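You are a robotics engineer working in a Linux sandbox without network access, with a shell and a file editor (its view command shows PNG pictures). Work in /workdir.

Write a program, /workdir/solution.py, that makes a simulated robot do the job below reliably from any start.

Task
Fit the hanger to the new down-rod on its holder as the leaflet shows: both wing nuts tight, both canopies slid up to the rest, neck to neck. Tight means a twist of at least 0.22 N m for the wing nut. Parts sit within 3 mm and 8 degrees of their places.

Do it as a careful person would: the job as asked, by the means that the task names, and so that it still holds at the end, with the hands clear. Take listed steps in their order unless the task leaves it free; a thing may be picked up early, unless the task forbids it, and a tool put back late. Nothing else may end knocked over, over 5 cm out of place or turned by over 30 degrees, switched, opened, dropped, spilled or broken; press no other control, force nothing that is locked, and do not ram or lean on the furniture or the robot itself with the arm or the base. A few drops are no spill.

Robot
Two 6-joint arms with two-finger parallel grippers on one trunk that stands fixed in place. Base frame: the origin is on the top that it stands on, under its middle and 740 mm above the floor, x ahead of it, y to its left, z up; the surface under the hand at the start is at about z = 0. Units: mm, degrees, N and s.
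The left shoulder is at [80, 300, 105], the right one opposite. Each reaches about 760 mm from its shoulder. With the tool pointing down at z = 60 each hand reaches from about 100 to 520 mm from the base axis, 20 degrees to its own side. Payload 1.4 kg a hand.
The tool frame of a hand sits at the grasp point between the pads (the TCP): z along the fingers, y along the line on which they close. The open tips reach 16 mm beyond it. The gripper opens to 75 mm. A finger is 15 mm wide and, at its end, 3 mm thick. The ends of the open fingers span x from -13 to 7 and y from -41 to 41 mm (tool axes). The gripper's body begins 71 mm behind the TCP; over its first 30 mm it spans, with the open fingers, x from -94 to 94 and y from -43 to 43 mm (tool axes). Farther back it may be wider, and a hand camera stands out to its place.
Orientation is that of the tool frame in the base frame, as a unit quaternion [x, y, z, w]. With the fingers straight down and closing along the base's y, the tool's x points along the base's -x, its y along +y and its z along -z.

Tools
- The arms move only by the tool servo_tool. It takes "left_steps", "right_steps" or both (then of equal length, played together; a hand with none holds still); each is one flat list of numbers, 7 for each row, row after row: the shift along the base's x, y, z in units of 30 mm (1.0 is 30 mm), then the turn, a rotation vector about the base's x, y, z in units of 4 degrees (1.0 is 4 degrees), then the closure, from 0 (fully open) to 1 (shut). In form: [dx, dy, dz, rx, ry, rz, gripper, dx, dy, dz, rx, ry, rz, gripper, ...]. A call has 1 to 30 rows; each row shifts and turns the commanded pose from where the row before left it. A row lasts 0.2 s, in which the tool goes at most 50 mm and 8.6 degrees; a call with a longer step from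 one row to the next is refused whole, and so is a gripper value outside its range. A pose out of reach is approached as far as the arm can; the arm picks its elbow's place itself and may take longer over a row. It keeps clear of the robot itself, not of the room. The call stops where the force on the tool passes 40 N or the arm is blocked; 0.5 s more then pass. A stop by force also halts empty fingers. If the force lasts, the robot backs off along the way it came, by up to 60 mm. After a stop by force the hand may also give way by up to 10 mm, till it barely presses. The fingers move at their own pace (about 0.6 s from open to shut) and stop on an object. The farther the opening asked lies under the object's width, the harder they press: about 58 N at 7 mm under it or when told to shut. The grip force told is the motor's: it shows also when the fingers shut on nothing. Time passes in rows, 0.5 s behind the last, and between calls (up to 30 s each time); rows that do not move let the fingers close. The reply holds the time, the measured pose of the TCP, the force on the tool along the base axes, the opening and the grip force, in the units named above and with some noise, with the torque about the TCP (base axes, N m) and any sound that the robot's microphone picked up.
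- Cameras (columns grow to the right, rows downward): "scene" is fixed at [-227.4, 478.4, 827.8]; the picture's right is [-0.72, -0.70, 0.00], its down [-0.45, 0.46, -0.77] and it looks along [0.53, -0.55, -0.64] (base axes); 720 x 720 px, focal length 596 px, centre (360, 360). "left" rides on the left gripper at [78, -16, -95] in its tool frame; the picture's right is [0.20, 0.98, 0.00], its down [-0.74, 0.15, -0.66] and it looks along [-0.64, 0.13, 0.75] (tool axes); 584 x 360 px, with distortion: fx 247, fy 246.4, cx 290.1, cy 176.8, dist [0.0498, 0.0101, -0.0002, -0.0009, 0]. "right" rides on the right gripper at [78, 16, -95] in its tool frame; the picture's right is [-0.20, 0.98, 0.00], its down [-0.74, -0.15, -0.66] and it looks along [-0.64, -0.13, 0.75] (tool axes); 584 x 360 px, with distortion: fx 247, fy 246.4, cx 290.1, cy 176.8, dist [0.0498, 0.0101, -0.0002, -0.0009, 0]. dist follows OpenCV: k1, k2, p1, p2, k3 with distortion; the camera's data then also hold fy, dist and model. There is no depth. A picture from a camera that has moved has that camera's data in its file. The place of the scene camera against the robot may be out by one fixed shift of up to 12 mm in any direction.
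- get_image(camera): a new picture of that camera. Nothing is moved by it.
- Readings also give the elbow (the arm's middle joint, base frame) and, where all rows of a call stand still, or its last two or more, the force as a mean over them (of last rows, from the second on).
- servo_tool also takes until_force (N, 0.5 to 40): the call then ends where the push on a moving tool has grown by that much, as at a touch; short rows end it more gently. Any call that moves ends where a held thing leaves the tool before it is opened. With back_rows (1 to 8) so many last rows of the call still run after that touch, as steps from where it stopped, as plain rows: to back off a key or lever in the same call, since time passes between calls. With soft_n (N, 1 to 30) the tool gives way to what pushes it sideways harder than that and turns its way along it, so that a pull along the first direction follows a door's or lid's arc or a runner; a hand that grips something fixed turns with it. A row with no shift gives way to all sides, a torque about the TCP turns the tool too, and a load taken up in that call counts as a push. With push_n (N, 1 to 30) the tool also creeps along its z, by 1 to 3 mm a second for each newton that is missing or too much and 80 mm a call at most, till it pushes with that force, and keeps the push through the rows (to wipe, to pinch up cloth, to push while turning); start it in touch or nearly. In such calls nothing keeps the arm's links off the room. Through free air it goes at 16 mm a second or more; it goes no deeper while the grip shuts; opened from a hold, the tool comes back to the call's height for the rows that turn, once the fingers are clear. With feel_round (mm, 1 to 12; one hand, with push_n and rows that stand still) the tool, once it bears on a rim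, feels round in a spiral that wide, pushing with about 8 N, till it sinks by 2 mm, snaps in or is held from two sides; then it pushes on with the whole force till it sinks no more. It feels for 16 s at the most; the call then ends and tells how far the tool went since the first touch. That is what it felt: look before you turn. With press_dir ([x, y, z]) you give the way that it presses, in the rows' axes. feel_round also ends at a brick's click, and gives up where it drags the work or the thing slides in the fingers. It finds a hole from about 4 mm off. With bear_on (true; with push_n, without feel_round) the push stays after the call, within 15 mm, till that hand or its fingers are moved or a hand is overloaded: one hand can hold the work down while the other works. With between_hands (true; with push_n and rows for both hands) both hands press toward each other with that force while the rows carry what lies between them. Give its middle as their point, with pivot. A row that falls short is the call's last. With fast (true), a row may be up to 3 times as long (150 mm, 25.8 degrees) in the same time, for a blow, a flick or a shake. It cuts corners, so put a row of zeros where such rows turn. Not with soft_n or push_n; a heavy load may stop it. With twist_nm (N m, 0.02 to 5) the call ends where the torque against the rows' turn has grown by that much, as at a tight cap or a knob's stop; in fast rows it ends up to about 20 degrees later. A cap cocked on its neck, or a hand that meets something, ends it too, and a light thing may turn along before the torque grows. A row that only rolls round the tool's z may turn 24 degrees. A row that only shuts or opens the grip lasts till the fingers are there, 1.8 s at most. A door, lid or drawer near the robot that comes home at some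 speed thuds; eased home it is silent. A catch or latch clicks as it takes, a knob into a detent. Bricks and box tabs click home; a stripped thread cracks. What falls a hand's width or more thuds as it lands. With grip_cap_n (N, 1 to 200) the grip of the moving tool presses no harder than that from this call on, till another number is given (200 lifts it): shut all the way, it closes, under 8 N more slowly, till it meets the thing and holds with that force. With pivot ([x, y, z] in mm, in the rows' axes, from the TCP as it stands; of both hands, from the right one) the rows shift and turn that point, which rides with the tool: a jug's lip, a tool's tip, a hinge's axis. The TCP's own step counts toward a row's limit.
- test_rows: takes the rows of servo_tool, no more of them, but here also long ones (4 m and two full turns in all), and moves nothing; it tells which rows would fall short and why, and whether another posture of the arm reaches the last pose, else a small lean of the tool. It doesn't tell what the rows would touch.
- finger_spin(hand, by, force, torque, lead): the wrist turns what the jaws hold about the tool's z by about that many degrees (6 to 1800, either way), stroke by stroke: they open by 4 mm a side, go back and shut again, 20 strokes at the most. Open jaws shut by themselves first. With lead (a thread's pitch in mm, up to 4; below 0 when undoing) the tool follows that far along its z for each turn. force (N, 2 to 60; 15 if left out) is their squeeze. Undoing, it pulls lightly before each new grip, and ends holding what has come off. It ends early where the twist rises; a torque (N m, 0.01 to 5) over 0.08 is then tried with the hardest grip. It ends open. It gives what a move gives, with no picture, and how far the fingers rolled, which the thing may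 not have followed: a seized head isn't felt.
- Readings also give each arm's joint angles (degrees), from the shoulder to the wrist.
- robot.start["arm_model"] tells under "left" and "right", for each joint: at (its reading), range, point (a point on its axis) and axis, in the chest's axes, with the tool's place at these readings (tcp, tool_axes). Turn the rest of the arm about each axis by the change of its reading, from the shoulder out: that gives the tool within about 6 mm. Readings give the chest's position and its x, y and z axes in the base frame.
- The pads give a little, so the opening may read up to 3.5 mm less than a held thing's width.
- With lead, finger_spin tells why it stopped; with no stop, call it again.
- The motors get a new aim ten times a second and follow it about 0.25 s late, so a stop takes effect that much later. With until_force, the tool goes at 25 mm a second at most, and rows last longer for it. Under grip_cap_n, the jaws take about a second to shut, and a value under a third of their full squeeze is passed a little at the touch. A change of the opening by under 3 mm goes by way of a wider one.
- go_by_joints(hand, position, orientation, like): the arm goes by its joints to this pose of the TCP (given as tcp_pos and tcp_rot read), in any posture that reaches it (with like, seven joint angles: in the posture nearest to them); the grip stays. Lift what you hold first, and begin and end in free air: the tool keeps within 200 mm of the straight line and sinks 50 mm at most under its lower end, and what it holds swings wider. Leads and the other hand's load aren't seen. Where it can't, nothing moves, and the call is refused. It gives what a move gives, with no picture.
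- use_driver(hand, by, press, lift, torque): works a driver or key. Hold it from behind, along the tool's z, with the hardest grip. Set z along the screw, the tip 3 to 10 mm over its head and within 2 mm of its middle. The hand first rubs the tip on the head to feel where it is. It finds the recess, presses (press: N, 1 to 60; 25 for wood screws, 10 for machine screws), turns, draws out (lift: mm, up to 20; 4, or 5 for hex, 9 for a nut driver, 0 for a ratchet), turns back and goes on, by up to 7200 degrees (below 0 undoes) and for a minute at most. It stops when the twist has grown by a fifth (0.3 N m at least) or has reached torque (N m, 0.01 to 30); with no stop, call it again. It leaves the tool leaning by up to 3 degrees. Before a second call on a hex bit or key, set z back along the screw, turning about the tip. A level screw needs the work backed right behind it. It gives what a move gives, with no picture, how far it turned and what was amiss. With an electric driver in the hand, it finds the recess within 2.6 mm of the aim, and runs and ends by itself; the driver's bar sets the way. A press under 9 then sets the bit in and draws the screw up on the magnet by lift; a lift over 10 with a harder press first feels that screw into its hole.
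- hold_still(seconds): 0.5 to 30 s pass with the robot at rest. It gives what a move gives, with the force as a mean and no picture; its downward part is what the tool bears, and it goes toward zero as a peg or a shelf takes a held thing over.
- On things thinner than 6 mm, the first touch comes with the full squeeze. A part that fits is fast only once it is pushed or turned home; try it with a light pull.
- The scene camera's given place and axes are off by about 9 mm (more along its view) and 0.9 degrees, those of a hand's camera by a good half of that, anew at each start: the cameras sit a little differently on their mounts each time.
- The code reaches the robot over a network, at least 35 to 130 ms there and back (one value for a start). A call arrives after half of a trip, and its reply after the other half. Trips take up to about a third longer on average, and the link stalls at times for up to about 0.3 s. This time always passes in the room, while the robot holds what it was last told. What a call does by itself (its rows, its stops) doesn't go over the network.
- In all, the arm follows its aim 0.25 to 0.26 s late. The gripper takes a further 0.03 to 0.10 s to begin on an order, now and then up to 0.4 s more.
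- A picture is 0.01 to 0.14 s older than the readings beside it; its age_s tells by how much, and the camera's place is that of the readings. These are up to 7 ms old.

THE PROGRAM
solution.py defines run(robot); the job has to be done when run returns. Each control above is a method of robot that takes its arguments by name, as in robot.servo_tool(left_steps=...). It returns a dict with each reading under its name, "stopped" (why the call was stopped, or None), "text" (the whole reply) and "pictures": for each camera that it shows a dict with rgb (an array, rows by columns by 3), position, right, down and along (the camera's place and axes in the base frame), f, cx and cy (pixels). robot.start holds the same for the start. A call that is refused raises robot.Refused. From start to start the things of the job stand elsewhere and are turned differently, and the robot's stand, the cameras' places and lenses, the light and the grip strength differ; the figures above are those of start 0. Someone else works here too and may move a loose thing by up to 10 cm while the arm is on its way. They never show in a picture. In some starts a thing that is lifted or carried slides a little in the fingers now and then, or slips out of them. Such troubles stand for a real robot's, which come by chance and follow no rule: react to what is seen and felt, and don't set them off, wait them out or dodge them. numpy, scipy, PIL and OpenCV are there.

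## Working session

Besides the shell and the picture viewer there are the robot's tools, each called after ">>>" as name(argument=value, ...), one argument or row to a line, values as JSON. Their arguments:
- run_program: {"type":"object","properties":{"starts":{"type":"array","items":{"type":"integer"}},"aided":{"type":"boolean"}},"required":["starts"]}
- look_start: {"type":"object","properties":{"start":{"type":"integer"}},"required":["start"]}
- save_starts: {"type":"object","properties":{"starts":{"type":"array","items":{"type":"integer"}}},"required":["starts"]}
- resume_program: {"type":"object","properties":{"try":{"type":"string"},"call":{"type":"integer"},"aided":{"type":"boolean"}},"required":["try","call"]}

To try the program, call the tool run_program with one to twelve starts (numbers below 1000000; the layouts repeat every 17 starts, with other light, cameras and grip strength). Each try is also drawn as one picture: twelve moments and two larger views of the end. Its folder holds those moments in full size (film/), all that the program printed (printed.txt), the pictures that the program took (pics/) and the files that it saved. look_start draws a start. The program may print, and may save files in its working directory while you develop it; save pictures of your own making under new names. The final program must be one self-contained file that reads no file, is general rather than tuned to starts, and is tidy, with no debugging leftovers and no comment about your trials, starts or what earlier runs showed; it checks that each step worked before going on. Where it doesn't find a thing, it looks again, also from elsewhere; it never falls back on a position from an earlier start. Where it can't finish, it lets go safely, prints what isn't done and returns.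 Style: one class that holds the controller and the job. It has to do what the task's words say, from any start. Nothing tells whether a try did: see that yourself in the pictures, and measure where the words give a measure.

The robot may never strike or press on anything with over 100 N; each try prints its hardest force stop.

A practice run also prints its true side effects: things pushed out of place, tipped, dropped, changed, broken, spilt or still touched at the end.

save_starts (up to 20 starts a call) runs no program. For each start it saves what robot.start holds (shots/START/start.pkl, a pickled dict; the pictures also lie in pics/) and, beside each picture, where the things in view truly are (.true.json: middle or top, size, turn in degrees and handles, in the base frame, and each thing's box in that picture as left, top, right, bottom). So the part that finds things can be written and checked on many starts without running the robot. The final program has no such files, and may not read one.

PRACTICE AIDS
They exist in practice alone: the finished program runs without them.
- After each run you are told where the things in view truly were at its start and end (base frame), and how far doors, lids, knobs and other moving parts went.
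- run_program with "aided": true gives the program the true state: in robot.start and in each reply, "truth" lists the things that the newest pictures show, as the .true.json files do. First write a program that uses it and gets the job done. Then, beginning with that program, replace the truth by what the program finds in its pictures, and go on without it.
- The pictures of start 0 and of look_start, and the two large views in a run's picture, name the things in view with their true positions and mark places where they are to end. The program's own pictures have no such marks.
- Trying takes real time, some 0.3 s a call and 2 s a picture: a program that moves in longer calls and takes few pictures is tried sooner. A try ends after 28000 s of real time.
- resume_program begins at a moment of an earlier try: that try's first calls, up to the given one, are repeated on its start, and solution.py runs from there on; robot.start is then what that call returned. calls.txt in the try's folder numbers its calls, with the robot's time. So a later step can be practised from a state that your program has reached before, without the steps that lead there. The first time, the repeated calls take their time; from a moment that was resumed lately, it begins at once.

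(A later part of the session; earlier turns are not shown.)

```bash
cd /workdir && ls -la && wc -l src/*.py *.py an/*.py
```

```text
total 184
drwxr-xr-x 10 agent agent  4096 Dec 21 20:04 .
drwxr-xr-x 22 root  root   4096 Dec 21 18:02 ..
drwxr-xr-x  2 agent agent  4096 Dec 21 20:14 __pycache__
drwxr-xr-x  2 agent agent  4096 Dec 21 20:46 an
-rw-r--r--  1 agent agent   195 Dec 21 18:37 build.py
-rw-r--r--  1 agent agent  1793 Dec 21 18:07 dev.py
-rw-r--r--  1 agent agent  1109 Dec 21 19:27 fake.py
-rw-r--r--  1 agent agent  1906 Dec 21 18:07 kin.py
-rw-r--r--  1 agent agent 90100 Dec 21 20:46 lib.py
-rw-r--r--  1 agent agent  4145 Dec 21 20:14 nutx.py
drwxr-xr-x  2 agent agent  4096 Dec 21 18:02 pics
-rw-r--r--  1 agent agent  4115 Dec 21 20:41 probe.py
-rw-r--r--  1 agent agent    15 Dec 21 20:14 resume.txt
drwxr-xr-x 31 agent agent  4096 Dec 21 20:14 runs
drwxr-xr-x 19 agent agent  4096 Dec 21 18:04 shots
-rw-r--r--  1 agent agent  2286 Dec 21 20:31 sol_stack.py
-rw-r--r--  1 agent agent   191 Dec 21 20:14 solution.py
drwxr-xr-x  2 agent agent  4096 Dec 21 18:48 src
drwxr-xr-x  3 agent agent  4096 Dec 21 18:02 start0
drwxr-xr-x  8 agent agent  4096 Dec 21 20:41 tmp
-rw-r--r--  1 agent agent   733 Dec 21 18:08 vis.py
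   226 src/a_geometry.py
   322 src/b_models.py
   319 src/c_vision.py
   118 src/d_planning.py
   751 src/e_job.py
     3 build.py
    29 dev.py
    18 fake.py
    43 kin.py
  1744 lib.py
    55 nutx.py
    60 probe.py
    32 sol_stack.py
     7 solution.py
    15 vis.py
    16 an/cad.py
    43 an/cal1.py
    50 an/cal2.py
    60 an/common.py
    79 an/dims.py
    10 an/fing0.py
    76 an/fing1.py
    46 an/fixfit.py
    48 an/fixfit2.py
    41 an/kinfit.py
    22 an/mount.py
    32 an/ortho.py
    21 an/plantest.py
    22 an/replay.py
    24 an/rigid.py
    19 an/sfm1.py
    57 an/sfm2.py
    51 an/sfm3.py
    45 an/sfm4.py
    20 an/show.py
    16 an/t1.py
    19 an/t2.py
     4 an/t3.py
    21 an/t4.py
    18 an/t5.py
    11 an/t6.py
    18 an/z.py
  4631 total
```

```bash
cd /workdir && cat src/a_geometry.py src/b_models.py
```

```text
import os

os.environ.setdefault("OPENBLAS_NUM_THREADS", "1")

from types import SimpleNamespace as Record

import cv2
import numpy as np
from scipy.spatial import cKDTree
from scipy.spatial.transform import Rotation

cv2.setNumThreads(1)

# --------------------------------------------------------------------------
# Poses: 4 x 4 matrices, in millimetres and degrees
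# --------------------------------------------------------------------------

X, Y, Z = np.eye(3)


def unit(v):
    v = np.asarray(v, float)
    return v / (np.linalg.norm(v, axis=-1, keepdims=True) + 1e-12)


def turn(axis, degrees=1.0):
    """Rotation matrix for the rotation vector axis * degrees."""
    return cv2.Rodrigues(np.radians(np.asarray(axis, float) * degrees))[0]


def turn_of(matrix):
    """Rotation vector in degrees."""
    return np.degrees(Rotation.from_matrix(matrix[..., :3, :3]).as_rotvec())


def turn_onto(a, b):
    """The least rotation that takes direction a to direction b."""
    axis = np.cross(a, b)
    sine = np.linalg.norm(axis)
    if sine < 1e-9:
        return np.eye(3) if np.dot(a, b) > 0 else turn(unit(np.cross(a, [0.3, 0.5, 0.8])), 180)
    return turn(axis / sine, np.degrees(np.arctan2(sine, np.dot(a, b))))


def angle_between(a, b):
    return np.degrees(np.arccos(np.clip(unit(a) @ unit(b), -1, 1)))


def wrap(angle, period=360.0):
    return (angle + period / 2) % period - period / 2


def heading(v):
    return np.degrees(np.arctan2(v[1], v[0]))


def pose(position=(0, 0, 0), rotation=None):
    result = np.eye(4)
    result[:3, 3] = position
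    if rotation is not None:
        result[:3, :3] = rotation
    return result


def inverse(frame):
    return pose(-frame[:3, 3] @ frame[:3, :3], frame[:3, :3].T)


def apply(frame, points):
    return np.asarray(points, float) @ frame[:3, :3].T + frame[:3, 3]


def shifted(frame, shift):
    return pose(frame[:3, 3] + shift, frame[:3, :3])


def turned(frame, rotation, about=None):
    about = frame[:3, 3] if about is None else about
    return pose(about + rotation @ (frame[:3, 3] - about), rotation @ frame[:3, :3])


def nudged(frame, step):
    """Shift by step[:3] and turn about the frame's origin by step[3:], both in the outer axes."""
    return pose(frame[:3, 3] + step[:3], turn(step[3:]) @ frame[:3, :3])


def difference(target, frame):
    """The step with which nudged takes frame to target."""
    return np.r_[target[:3, 3] - frame[:3, 3], turn_of(target[:3, :3] @ frame[:3, :3].T)]


# --------------------------------------------------------------------------
# The arms: base, shoulder, elbow, wrist pitch, wrist yaw and roll
# --------------------------------------------------------------------------

HANDS = ("left", "right")
ROOTS = {"left": pose((60, 300, 105)), "right": pose((60, -300, 105))}
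JOINT_AXES = np.array([Z, Y, Y, Y, X, Z])
JOINT_SPINS = np.cross(np.eye(3), JOINT_AXES[:, None])
JOINT_STEPS = np.array([[0, 0, 0], [20, 0, 0], [0, 0, 264], [-60, 0, 245], [0, 0, 73.6], [0, 0, 0]], float)
WRIST_TO_TOOL = np.array([44.0, 0.0, 166.7])
JOINT_LOW = np.array([-148.0, -88.0, 30.0, -88.0, -88.0, -118.0])
JOINT_HIGH = np.array([148.0, 118.0, 175.0, 88.0, 88.0, 118.0])
LINK_MASSES = ((1, 1.4, (0, 0, 130)), (2, 1.0, (-55, 0, 125)), (3, 0.45, (-20, 0, 60)),
               (4, 0.4, (0, 0, 35)), (5, 0.7, (10, 0, 80)))
DOWN = np.diag([-1.0, 1.0, -1.0])


def link_frames(root, joints):
    """For postures (..., 6): the frames (..., 7, 4, 4) of the six links and, last, of the tool."""
    angles = np.radians(joints)[..., None, None]
    links = np.tile(np.eye(4), np.shape(joints) + (1, 1))
    links[..., :3, :3] += np.sin(angles) * JOINT_SPINS + (1 - np.cos(angles)) * (JOINT_SPINS @ JOINT_SPINS)
    links[..., :3, 3] = JOINT_STEPS
    frames = [root]
    for joint in range(6):
        frames.append(frames[-1] @ links[..., joint, :, :])
    return np.stack(frames[1:] + [frames[-1] @ pose(WRIST_TO_TOOL)], -3)


def tool_at(root, joints):
    return link_frames(root, joints)[..., -1, :, :]


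def joints_for(root, tool):
    """Joint angles for tool poses (..., 4, 4); out of reach, the elbow's angle falls below its range."""
    tool = inverse(root) @ tool
    axes = tool[..., :3, :3]
    wrist = tool[..., :3, 3] - axes @ WRIST_TO_TOOL
    base = np.arctan2(wrist[..., 1], wrist[..., 0])
    cos, sin = np.cos(base)[..., None], np.sin(base)[..., None]
    ahead = cos * axes[..., 0, :] + sin * axes[..., 1, :]
    aside = cos * axes[..., 1, :] - sin * axes[..., 0, :]
    pitch = np.arctan2(ahead[..., 2], axes[..., 2, 2]) % (2 * np.pi)
    yaw = -np.arcsin(np.clip(aside[..., 2], -1, 1))
    roll = np.arctan2(aside[..., 0], aside[..., 1])
    link = JOINT_STEPS[4, 2]
    reach = np.hypot(wrist[..., 0], wrist[..., 1]) - JOINT_STEPS[1, 0] - link * np.sin(pitch)
    height = wrist[..., 2] - link * np.cos(pitch)
    upper, fore = JOINT_STEPS[2, 2], np.linalg.norm(JOINT_STEPS[3])
    cosine = (reach ** 2 + height ** 2 - upper ** 2 - fore ** 2) / (2 * upper * fore)
    bend = np.arccos(np.clip(cosine, -1, 1))
    shoulder = np.arctan2(reach, height) - np.arctan2(fore * np.sin(bend), upper + fore * np.cos(bend))
    elbow = bend + np.arctan2(-JOINT_STEPS[3, 0], JOINT_STEPS[3, 2])
    return np.degrees(np.stack([base, shoulder, elbow, pitch - shoulder - elbow, yaw, roll], -1))


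def joint_margin(joints):
    return np.minimum(joints - JOINT_LOW, JOINT_HIGH - joints).min(-1)


def gravity_torques(joints):
    frames = link_frames(np.eye(4), joints)
    axes = np.einsum("...ijk,ik->...ij", frames[..., :6, :3, :3], JOINT_AXES)
    torques = np.zeros(np.shape(joints))
    for link, mass, middle in LINK_MASSES:
        levers = (frames[..., link, :3, :] @ np.r_[middle, 1])[..., None, :] - frames[..., :6, :3, 3]
        torques[..., :link + 1] += mass * 9.81e-3 * np.cross(levers, axes)[..., :link + 1, 2]
    return torques


# --------------------------------------------------------------------------
# Meshes of convex quadrilaterals
# --------------------------------------------------------------------------

MAT, WOOD, STEEL, BRASS, RUBBER, BROWN, HAND, OTHER = range(8)


def loft(rings, material):
    """The surface through closed rings that run anticlockwise, from the bottom outwards and up."""
    rings = np.asarray(rings, float)
    ahead = np.roll(rings, -1, 1)
    quads = np.stack([rings[:-1], ahead[:-1], ahead[1:], rings[1:]], 2)
    normals = unit(np.cross(quads[..., 2, :] - quads[..., 0, :], quads[..., 3, :] - quads[..., 1, :]))
    ends = np.concatenate([np.stack([rings[1:-1], ahead[1:-1]], 2), np.stack([rings[:-1], rings[1:]], 2)])
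    sides = np.concatenate([np.stack([normals[:-1], normals[1:]], 2),
                            np.stack([np.roll(normals, 1, 1), normals], 2)])
    ends, sides = ends.reshape(-1, 2, 3), sides.reshape(-1, 2, 3)
    bent = (sides[:, 0] * sides[:, 1]).sum(1) < 0.9999
    quads, normals = quads.reshape(-1, 4, 3), normals.reshape(-1, 3)
    return Record(quads=quads, normals=normals, materials=np.full(len(quads), material),
                  edges=ends[bent], sides=sides[bent])


def joined(*meshes):
    return Record(**{name: np.concatenate([vars(mesh)[name] for mesh in meshes]) for name in vars(meshes[0])})


def placed(mesh, frame):
    axes = frame[:3, :3].T
    return Record(quads=apply(frame, mesh.quads), normals=mesh.normals @ axes, materials=mesh.materials,
                  edges=apply(frame, mesh.edges), sides=mesh.sides @ axes)


def ring(outline, z):
    return np.c_[outline, np.full(len(outline), z)]


def circle(radius, count, start=0.0):
    angles = np.radians(start + np.arange(count) * 360.0 / count)
    return radius * np.c_[np.cos(angles), np.sin(angles)]


def lathe(profile, material, count=24, start=0.0):
    """The body of revolution about z of a profile of (radius, z) pairs."""
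    return loft([ring(circle(radius, count, start), z) for radius, z in profile], material)


def tube(outer, inner, low, high, material, count=24):
    profile = [(inner, low), (outer, low), (outer, high), (inner, high), (inner, low), (outer, low)]
    return lathe(profile, material, count)


def prism(bottom, top, material):
    """The convex body between two quadrilaterals."""
    bottom, top = np.asarray(bottom, float), np.asarray(top, float)
    mesh = loft([bottom * 0 + bottom.mean(0), bottom, top, top * 0 + top.mean(0)], material)
    keep = [0, 4, 5, 6, 7, 8]
    mesh.quads, mesh.normals, mesh.materials = mesh.quads[keep], mesh.normals[keep], mesh.materials[keep]
    mesh.quads[0], mesh.quads[-1] = bottom[::-1], top
    return mesh


def box(x0, x1, y0, y1, z0, z1, material=WOOD):
    outline = np.array([[x0, y0], [x1, y0], [x1, y1], [x0, y1]])
    return prism(ring(outline, z0), ring(outline, z1), material)
# --------------------------------------------------------------------------
# Solids (boxes and upright cylinders) for clearance checks
# --------------------------------------------------------------------------


def block(x0, x1, y0, y1, z0, z1, frame=np.eye(4), is_round=False):
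    """One row: middle, axes, half sizes and whether it is round about its z."""
    low, high = np.array([x0, y0, z0], float), np.array([x1, y1, z1], float)
    return np.r_[apply(frame, (low + high) / 2), frame[:3, :3].T.ravel(), np.abs(high - low) / 2, is_round][None]


def drum(radius, low, high, frame=np.eye(4)):
    return block(-radius, radius, -radius, radius, low, high, frame, True)


def moved(solids, frame):
    axes = solids[:, 3:12].reshape(-1, 3, 3) @ frame[:3, :3].T
    return np.c_[apply(frame, solids[:, :3]), axes.reshape(-1, 9), solids[:, 12:]]


def distances(solids, points):
    """Signed distances (solids, points)."""
    axes = solids[:, 3:12].reshape(-1, 3, 3).astype(np.float32)
    local = np.abs(axes @ points.T.astype(np.float32) - axes @ solids[:, :3, None].astype(np.float32))
    is_round = solids[:, 15] > 0
    local[is_round, 0] = np.hypot(local[is_round, 0], local[is_round, 1])
    local[is_round, 1] = -1e3
    local -= solids[:, 12:15, None].astype(np.float32)
    return np.sqrt((np.maximum(local, 0) ** 2).sum(1)) + np.minimum(local.max(1), 0)


def beads(start, end, radius, count):
    return np.c_[np.linspace(start, end, count), np.full(count, radius)]


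# --------------------------------------------------------------------------
# The gripper, in the tool's frame
# --------------------------------------------------------------------------

TIP = 16.0
OPEN = 75.0
# Sections of a finger: z, front x, back x, inner and outer face from the jaw's plane.
FINGER = np.array([[-56, 6.2, -86.0, 4.3, 24.0], [-44, 5.8, -63.0, 3.2, 20.9], [-32, 5.8, -47.9, 1.9, 15.9],
                   [-20, 5.7, -36.5, 1.1, 10.8], [-8, 5.4, -25.2, 0.0, 6.8], [4, 5.55, -15.9, 0.0, 4.7],
                   [12, 5.4, -9.1, 0.0, 3.4], [TIP, 5.1, -4.6, 0.0, 2.8]])
BODY_BALLS = np.concatenate([
    beads([-84, -36, -78], [-4, -36, -78], 16, 4), beads([-84, 36, -78], [-4, 36, -78], 16, 4),
    beads([-84, 0, -78], [-4, 0, -78], 16, 4), beads([-44, 0, -105], [-44, 0, -175], 36, 3),
    [[-80, 0, -105, 22]], beads([0, 0, -135], [55, 0, -115], 15, 3)])
LINK_BALLS = ((1, beads([0, 0, 170], [0, 0, 264], 48, 3)), (2, beads([-60, 0, 40], [-60, 0, 245], 42, 5)),
              (3, beads([-40, 0, 10], [0, 0, 74], 42, 3)))


def finger_mesh(width):
    fingers = []
    for side in (-1, 1):
        rings = []
        for z, front, back, inner, outer in FINGER:
            low, high = sorted((side * (width / 2 + inner), side * (width / 2 + outer)))
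            rings.append(ring([[back, low], [front, low], [front, high], [back, high]], z))
        fingers.append(loft(rings + [rings[-1] * 0 + rings[-1].mean(0)], HAND))
    return joined(*fingers)


def gripper_mask(view, tool, width):
    """Where the gripper covers its own camera's picture."""
    mask = np.zeros(view.rgb.shape[:2], np.uint8)
    roots = [box(-60, 8, *sorted((side * width / 2, side * (width / 2 + 27))), -68, -47) for side in (-1, 1)]
    for quad in project(view, apply(tool, joined(finger_mesh(width), *roots).quads)):
        cv2.fillConvexPoly(mask, np.round(quad.clip(-2000, 2000) * 8).astype(np.int32), 1, shift=3)
    mask[int(project(view, apply(tool, [[-5, -40, -60], [-5, 40, -60]]))[:, 1].min()) - 12:] = 1
    return cv2.dilate(mask, cv2.getStructuringElement(cv2.MORPH_ELLIPSE, (5, 5)))


def finger_balls():
    """Balls (x, y from the jaw's plane, z, radius) over one finger."""
    balls = []
    for z in (TIP, 13, 10, 6, 2, -3, -9, -16, -24, -33, -44, -56, -64):
        front, back, inner, outer = (np.interp(z, FINGER[:, 0], column) for column in FINGER.T[1:])
        count = int((front - back) / (4 + (TIP - z) / 5)) + 2
        balls += [beads([back, y, z], [front, y, z], max(0, -z - 3) / 16, count) for y in (inner, outer)]
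    return np.concatenate(balls)


FINGER_BALLS = finger_balls()


def gripper_balls(hand, width):
    finger = FINGER_BALLS + [0, width / 2, 0, 0]
    camera = [[85, -18 if hand == "left" else 18, -103, 20]]
    return np.concatenate([finger, finger * [1, -1, 1, 1], BODY_BALLS, camera])


# --------------------------------------------------------------------------
# The bench, in a frame on the table under the holder's outer pocket
# --------------------------------------------------------------------------

PITCH = 64.0
HOLDER_TOP = 40.0
POCKET_DEPTH = 5.5
REST_END = -221.0


def plate_with_hole(x, y0, y1, low, high, hole, floor, material):
    """A block of half width x with an upright hole down to the floor; the hole's outline starts towards +x."""
    middle, count = hole.mean(0), len(hole)
    corners = np.array([[x, middle[1]], [x, y1], [-x, y1], [-x, middle[1]], [-x, y0], [x, y0], [x, middle[1]]])
    marks = np.round(np.array([0, 0.14, 0.36, 0.5, 0.64, 0.86, 1]) * count)
    rim = np.stack([np.interp(np.arange(count), marks, column) for column in corners.T], 1)
    rings = [ring(hole, low), ring(rim, low), ring(rim, high), ring(hole, high), ring(hole, floor)]
    return loft(rings + [ring(rim, low) if floor == low else ring(hole * 0 + middle, floor)], material)


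def bench_models():
    """The mesh and the solids of the holder, the tray, the racks, the peg board and the leaflet's stand."""
    boxes = [(-26, 26, -207, -92, 0, 8), (-26, 26, REST_END, -207, 0, 43), (-174.8, 70, 86.1, 236.1, 0, 8),
             (-143, -127, -214, 46, 0, 3), (-168.3, -152.5, -505, -315, 0, 3), (65, 78, -632, -448, 0, 77.5)]
    meshes = [plate_with_hole(26, low, high, 0, HOLDER_TOP, circle(9, 6) + [0, y], HOLDER_TOP - 0.1, WOOD)
              for y, low, high in ((0, -32, 26), (-PITCH, -92, -32))]
    meshes[0].materials[-6:] = OTHER
    solids = [block(-26, 26, -92, 26, 0, HOLDER_TOP)]
    for side in (-1, 1):
        boxes += [(*sorted((side * 10.5, side * 20)), REST_END, -207, 43, 54),
                  (-166.8, -133, 157.1 + side * 38, 165.1 + side * 38, 8, 16),
                  (-179.3, -141.5, -418 + side * 95.4, -402 + side * 95.4, 0, 8)]
        boxes += [(x, x + 7.6, -418 + side * 95.4, -402 + side * 95.4, 8, 16) for x in (-179.3, -149.1)]
        boxes += [(-151, -119, -88 + side * y, -80 + side * y, 0, 12) for y in (48, 92)]
        cup, peg = pose((39.5, 161.1 + side * 38, 0)), pose((65, -540 + side * 54, 52), turn(Y, -81))
        meshes += [placed(tube(12, 8.8, 8, 11.5, WOOD, 16), cup),
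                   placed(lathe([(8.5, 0), (8.5, 56), (0, 56)], WOOD, 16), peg)]
        solids += [drum(12, 0, 11.5, cup), drum(9, 0, 57, peg)]
    solids += [block(*sizes) for sizes in boxes]
    solids += [block(-4, 60, -215, 215, 0, 305, LEAFLET), block(59, 275, -380, 66, 58, 80),
               block(66, 275, -365, -325, 0, 60), block(66, 275, 11, 51, 0, 60),
               block(270, 400, -1200, 1200, 0, 900), block(195, 275, -1200, 1200, 142, 182),
               block(240, 275, -1200, 1200, 180, 900), block(15, 275, 340, 1200, 0, 170)]
    return joined(*meshes, *[box(*sizes) for sizes in boxes]), np.concatenate(solids)


LEAFLET = pose((66, -157, 76), turn(Y, 21))
BENCH_MESH, BENCH_SOLIDS = bench_models()
ROBOT_SOLIDS = np.concatenate([drum(55, 0, 60), block(-120, 35, -35, 35, 0, 1000)]
                              + [drum(60, 0, 150, pose((60, y, 0))) for y in (-300, 300)]
                              + [block(20, 100, y - 102, y + 102, 0, 5) for y in (-300, 300)])


# --------------------------------------------------------------------------
# The parts, each in a frame at its middle with z along its bore or shank
# --------------------------------------------------------------------------


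def bolt_mesh():
    return joined(lathe([(0, -21), (7.45, -21), (7.45, -16.1), (0, -16.1)], STEEL, 6),
                  lathe([(3.85, -16.1), (3.85, 20.1), (3.1, 20.9), (0, 20.9)], STEEL, 14))


def strap_mesh():
    halves = [plate_with_hole(12.9, *sorted((0, side * 47)), -1.3, 1.3, circle(4.55, 16) + [0, side * PITCH / 2],
                              -1.3, STEEL) for side in (-1, 1)]
    return placed(joined(*halves), pose(rotation=turn(Z, 90)))


def reel_mesh():
    return lathe([(6.9, -8.6), (20.1, -8.6), (20.1, -7.6), (15.6, -2), (15.6, 2), (20.1, 7.6), (20.1, 8.6),
                  (6.9, 8.6), (6.9, -8.6), (20.1, -8.6)], RUBBER, 28)


def nut_mesh():
    edge = np.array([[7.3, -7.8], [18.4, 0.1], [19.3, 5.7], [17.2, 8.8], [12.1, 8.2], [5.9, -0.7]])
    middle = edge * 0 + edge.mean(0)
    wing = loft([ring(middle, -1.8), ring(edge, -1.8), ring(edge, 1.8), ring(middle, 1.8)], BRASS)
    return joined(tube(7.55, 4.3, -8.7, -0.4, BRASS, 18),
                  *[placed(wing, pose(rotation=turn(Z, angle) @ turn(X, 90))) for angle in (0, 180)])


def rod_mesh():
    radius, meshes = 9.35, []
    for x in (-ROD_HOLE, ROD_HOLE):
        flat = circle(4.25, 14)
        rim = np.c_[flat + [x, 0], np.sqrt(radius ** 2 - flat[:, 1] ** 2) + 0.05]
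        hole = loft([rim, rim * 0 + [x, 0, radius + 0.3]], OTHER)
        hole.edges = np.stack([rim, np.roll(rim, -1, 0)], 1)
        out, inward = unit(hole.edges.mean(1) * [0, 1, 1]), unit([x, 0, radius] - hole.edges.mean(1))
        hole.sides = np.stack([unit(out + 0.35 * inward), unit(out - 0.35 * inward)], 1)
        meshes += [hole, placed(hole, pose(rotation=turn(X, 180)))]
    return joined(placed(tube(radius, 8.4, -150.2, 150.2, BROWN), pose(rotation=turn(Y, 90))), *meshes)


DOME = [(13.5, -10.3), (18.5, -8.8), (26.8, -2.3), (32, 2.7), (36.3, 8.7), (38.7, 14.7), (40, 20.7)]
CANOPY_PROFILE = np.array([(10.4, -26), (13.5, -26), *DOME, (40, 25.6), (38.4, 25.6),
                           *[(radius - 1.8, z + 1) for radius, z in DOME[:1:-1]], (10.4, -6.3), (10.4, -26), (13.5, -26)])
TILTS = np.arange(-37.5, 60.1, 7.5)


def pad_point(tilt, depth):
    """The point of the pad that lies depth above the finger's lowest point, with the camera tilted down by tilt."""
    aside, _, down = turn(Y, -tilt)
    corners = np.array([[FINGER[-1, 1], 0, TIP], [FINGER[-1, 2], 0, TIP]])
    low, high = corners[np.argsort(-corners @ down)]
    share = min(0.5, 0.45 * depth / max((low - high) @ down, 1e-6))
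    return ((low + share * (high - low)) @ aside) * aside + (low @ down - depth) * down


def pinching(point, closing, down, tilt, depth):
    """The tool pose that comes along down, tilted about the closing direction, and reaches depth past the point."""
    return pose(point, np.c_[np.cross(closing, down), closing, down] @ turn(Y, -tilt)) @ pose(-pad_point(tilt, depth))


def canopy_holds():
    """Tool poses in the canopy's frame that pinch its rim or its neck and keep clear of the rest, with their widths."""
    wall = cKDTree(np.concatenate([np.linspace(a, b, 12) for a, b in zip(CANOPY_PROFILE, CANOPY_PROFILE[1:])]))
    holds = []
    for side in (-1, 1):
        for tilt in TILTS:
            rim = pinching((39.2, -side * np.interp(tilt, (0, 60), (-2, 5)), 20), side * X, -Z, tilt, 4.5)
            neck = pinching((0, 0, -21), side * Y, -X, tilt, 7)
            for tool, width, opening, least in ((rim, 3.0, 15, 2.5), (neck, 27.0, 30.5, 1.6)):
                balls = gripper_balls("left", opening)
                x, y, z = apply(tool, balls[:, :3]).T
                if (wall.query(np.c_[np.hypot(x, y), z])[0] - balls[:, 3]).min() > least:
                    holds += [(pose(rotation=turn(Z, angle)) @ tool, width) for angle in range(0, 360, 15)]
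    return holds


def pinches_round(heights, width, depths, count=24):
    """Pinches (point, closing direction, width, depth of the fingertips under the point) across a round part."""
    return [[0, 0, z, *direction, 0, width, depth] for z in heights for direction in circle(1, count) for depth in depths]


def kind_of(name, mesh, solids, balls, pinches, turns, flips, rests, holds=(), slack=9, force=200):
    """turns and flips give the part's symmetry; rests are its tilts about x and y when it lies on a flat top."""
    rotations = [turn(Z, angle) @ turn(X, flip) for angle in np.arange(turns) * 360 / turns for flip in (0, 180)[:1 + flips]]
    corners = np.unique(mesh.quads.reshape(-1, 3).round(2), axis=0)
    rests = [turn([*tilt, 0]) for tilt in rests]
    return Record(name=name, mesh=mesh, solids=np.concatenate(solids), balls=np.array(balls, float), corners=corners,
                  pinches=np.array(pinches, float).reshape(-1, 8), holds=list(holds), slack=slack, force=force, turns=turns,
                  radius=np.linalg.norm(corners, axis=1).max(),
                  symmetries=np.array([pose(rotation=rotation) for rotation in rotations]),
                  rests=[pose((0, 0, -(corners @ rest[2]).min()), rest) for rest in rests])


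ROD_HOLE = 135.2
ALONG_X = pose(rotation=turn(Y, 90))
BOLT = kind_of("bolt", bolt_mesh(), [drum(7.5, -21, -16), drum(4, -16, 21)], beads(-14 * Z, 14 * Z, 8, 3),
               pinches_round((2, 10), 7.8, (3.5, 9)), 6, False, [(0, 0), (94.2, 0)])
STRAP = kind_of("strap", strap_mesh(), [block(-47, 47, -13, 13, -1.5, 1.5)],
                np.r_[beads([-45, -11, 0], [45, -11, 0], 3, 9), beads([-45, 11, 0], [45, 11, 0], 3, 9)],
                [[x, 0, 0, 0, side, 0, 26, 1.4] for x in (-14, -7, 0, 7, 14) for side in (-1, 1)], 2, True, [(0, 0)])
BUSH = kind_of("bush", tube(6.4, 4.45, -9.1, 9.1, BRASS, 18), [drum(6.5, -9.3, 9.3)], beads(-4 * Z, 4 * Z, 8, 2),
               pinches_round((0,), 13, (2, 5)), 24, True, [(0, 0), (90, 0)])
ROD = kind_of("rod", rod_mesh(), [drum(9.5, -150, 150, ALONG_X)], beads(-145 * X, 145 * X, 10.5, 22),
              [[x, 0, 0, 0, *direction, 19, 6] for x in (-75, -55, -35, 35, 55, 75) for direction in circle(1, 24)],
              2, True, [(0, 0)])
REEL = kind_of("reel", reel_mesh(), [drum(20, -9, 9)], np.c_[ring(circle(12, 8), 0), np.full(8, 11)],
               pinches_round((0,), 40, (8,)), 24, True, [(0, 0)])
WASHER = kind_of("washer", tube(11.95, 4.45, -0.8, 0.8, STEEL), [drum(12, -1, 1)],
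                 np.c_[ring(circle(10, 8), 0), np.full(8, 2.5)], pinches_round((0,), 24, (0.9,)), 24, True, [(0, 0)],
                 force=12)
NUT = kind_of("wing nut", nut_mesh(), [drum(7.5, -9, -0.5), block(-19.5, 19.5, -2, 2, -4, 9)],
              [[0, 0, -3, 8], [-13, 0, 3, 7], [13, 0, 3, 7]],
              [[0, 0, -4.5, 0, side, 0, 15, 3] for side in (-1, 1)]
              + [[0, 0, -4.5, side, 0, 0, 38.6, 3] for side in (-1, 1)], 2, False, [(0, 0), (123, 0)])
CANOPY = kind_of("canopy", lathe(CANOPY_PROFILE, BROWN, 30),
                 [drum(13.5, -26, -10), drum(24, -10, -4), drum(32, -4, 3), drum(40, 3, 26)],
                 np.r_[np.c_[ring(circle(25, 10), 12), np.full(10, 17)], [[0, 0, -14, 17]]],
                 [], 24, False, [(0, 0), (56.7, 0), (180, 0)], canopy_holds(), slack=12)


# --------------------------------------------------------------------------
# The leaflet's steps
# --------------------------------------------------------------------------

LEAD = 1.25
BOLT_TOP = 76.5
ROD_HEIGHT = 52.5
ROD_END = -PITCH - ROD_HOLE - 150.2
NUT_HEIGHT = 76.0


def target_of(frames, entry=0.0, marks=((0, 0, 0),), bolts=(), way=-Z, approach=18.0, sweep=0, care=1.0):
    """Where a part goes: it meets its place entry before home, going along way; marks are the mouths of its bores."""
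    return Record(frames=frames, entry=entry, marks=np.array(marks, float), bolts=bolts, way=way, approach=approach,
                  sweep=sweep, care=care)


def in_pocket(bolt):
    floor = HOLDER_TOP - POCKET_DEPTH
    return target_of([pose((0, -PITCH * bolt, floor + 21))], POCKET_DEPTH, [(0, -PITCH * bolt, floor)])


def over_bolts(bolts, bottom, height, aside=0.0):
    marks = np.array([(0, -PITCH * bolt, bottom) for bolt in bolts])
    return target_of([pose(marks.mean(0) + (0, aside, height / 2), turn(Z, 90))], BOLT_TOP - bottom, marks, bolts)


def on_thread(bolt, sweep):
    frames = [pose((0, -PITCH * bolt, NUT_HEIGHT), turn(Z, yaw)) for yaw in range(0, 180, 15)]
    bottom = NUT_HEIGHT - 8.7
    return target_of(frames, BOLT_TOP - bottom, [(0, -PITCH * bolt, bottom)], (bolt,), sweep=sweep, care=0.3)


def on_rod(rim_first, home=True):
    """A canopy's place on the rod: home, or only so far on that it hangs safely."""
    middle = (REST_END - 25.6 - 52 * (not rim_first)) if home else ROD_END + (38 if rim_first else 8)
    mouth = middle + (-6.3 if rim_first else 26)
    frame = pose((0, middle, ROD_HEIGHT), turn(X, -90 if rim_first else 90))
    return target_of([frame], mouth - ROD_END, [(0, mouth, ROD_HEIGHT)], way=Y, approach=45 if rim_first else 18, care=0.5)


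STEPS = [("the outer bolt", BOLT, [in_pocket(0)]),
         ("the inner bolt", BOLT, [in_pocket(1)]),
         ("the lower strap", STRAP, [over_bolts((0, 1), HOLDER_TOP, 3)]),
         ("the bush", BUSH, [over_bolts((0,), 43, 18.6)]),
         ("the rod", ROD, [over_bolts((1,), 43, 19, -ROD_HOLE)]),
         ("the reel", REEL, [over_bolts((0,), 43, 18)]),
         ("the upper strap", STRAP, [over_bolts((0, 1), 62, 3)]),
         ("the outer washer", WASHER, [over_bolts((0,), 65.3, 2)]),
         ("the inner washer", WASHER, [over_bolts((1,), 65.3, 2)]),
         ("the inner wing nut", NUT, [on_thread(1, sweep) for sweep in (150, 120, 105)]),
         ("the outer wing nut", NUT, [on_thread(0, sweep) for sweep in (150, 120, 105)]),
         ("the first canopy", CANOPY, [on_rod(True), on_rod(True, home=False)]),
         ("the second canopy", CANOPY, [on_rod(False), on_rod(False, home=False)])]
```

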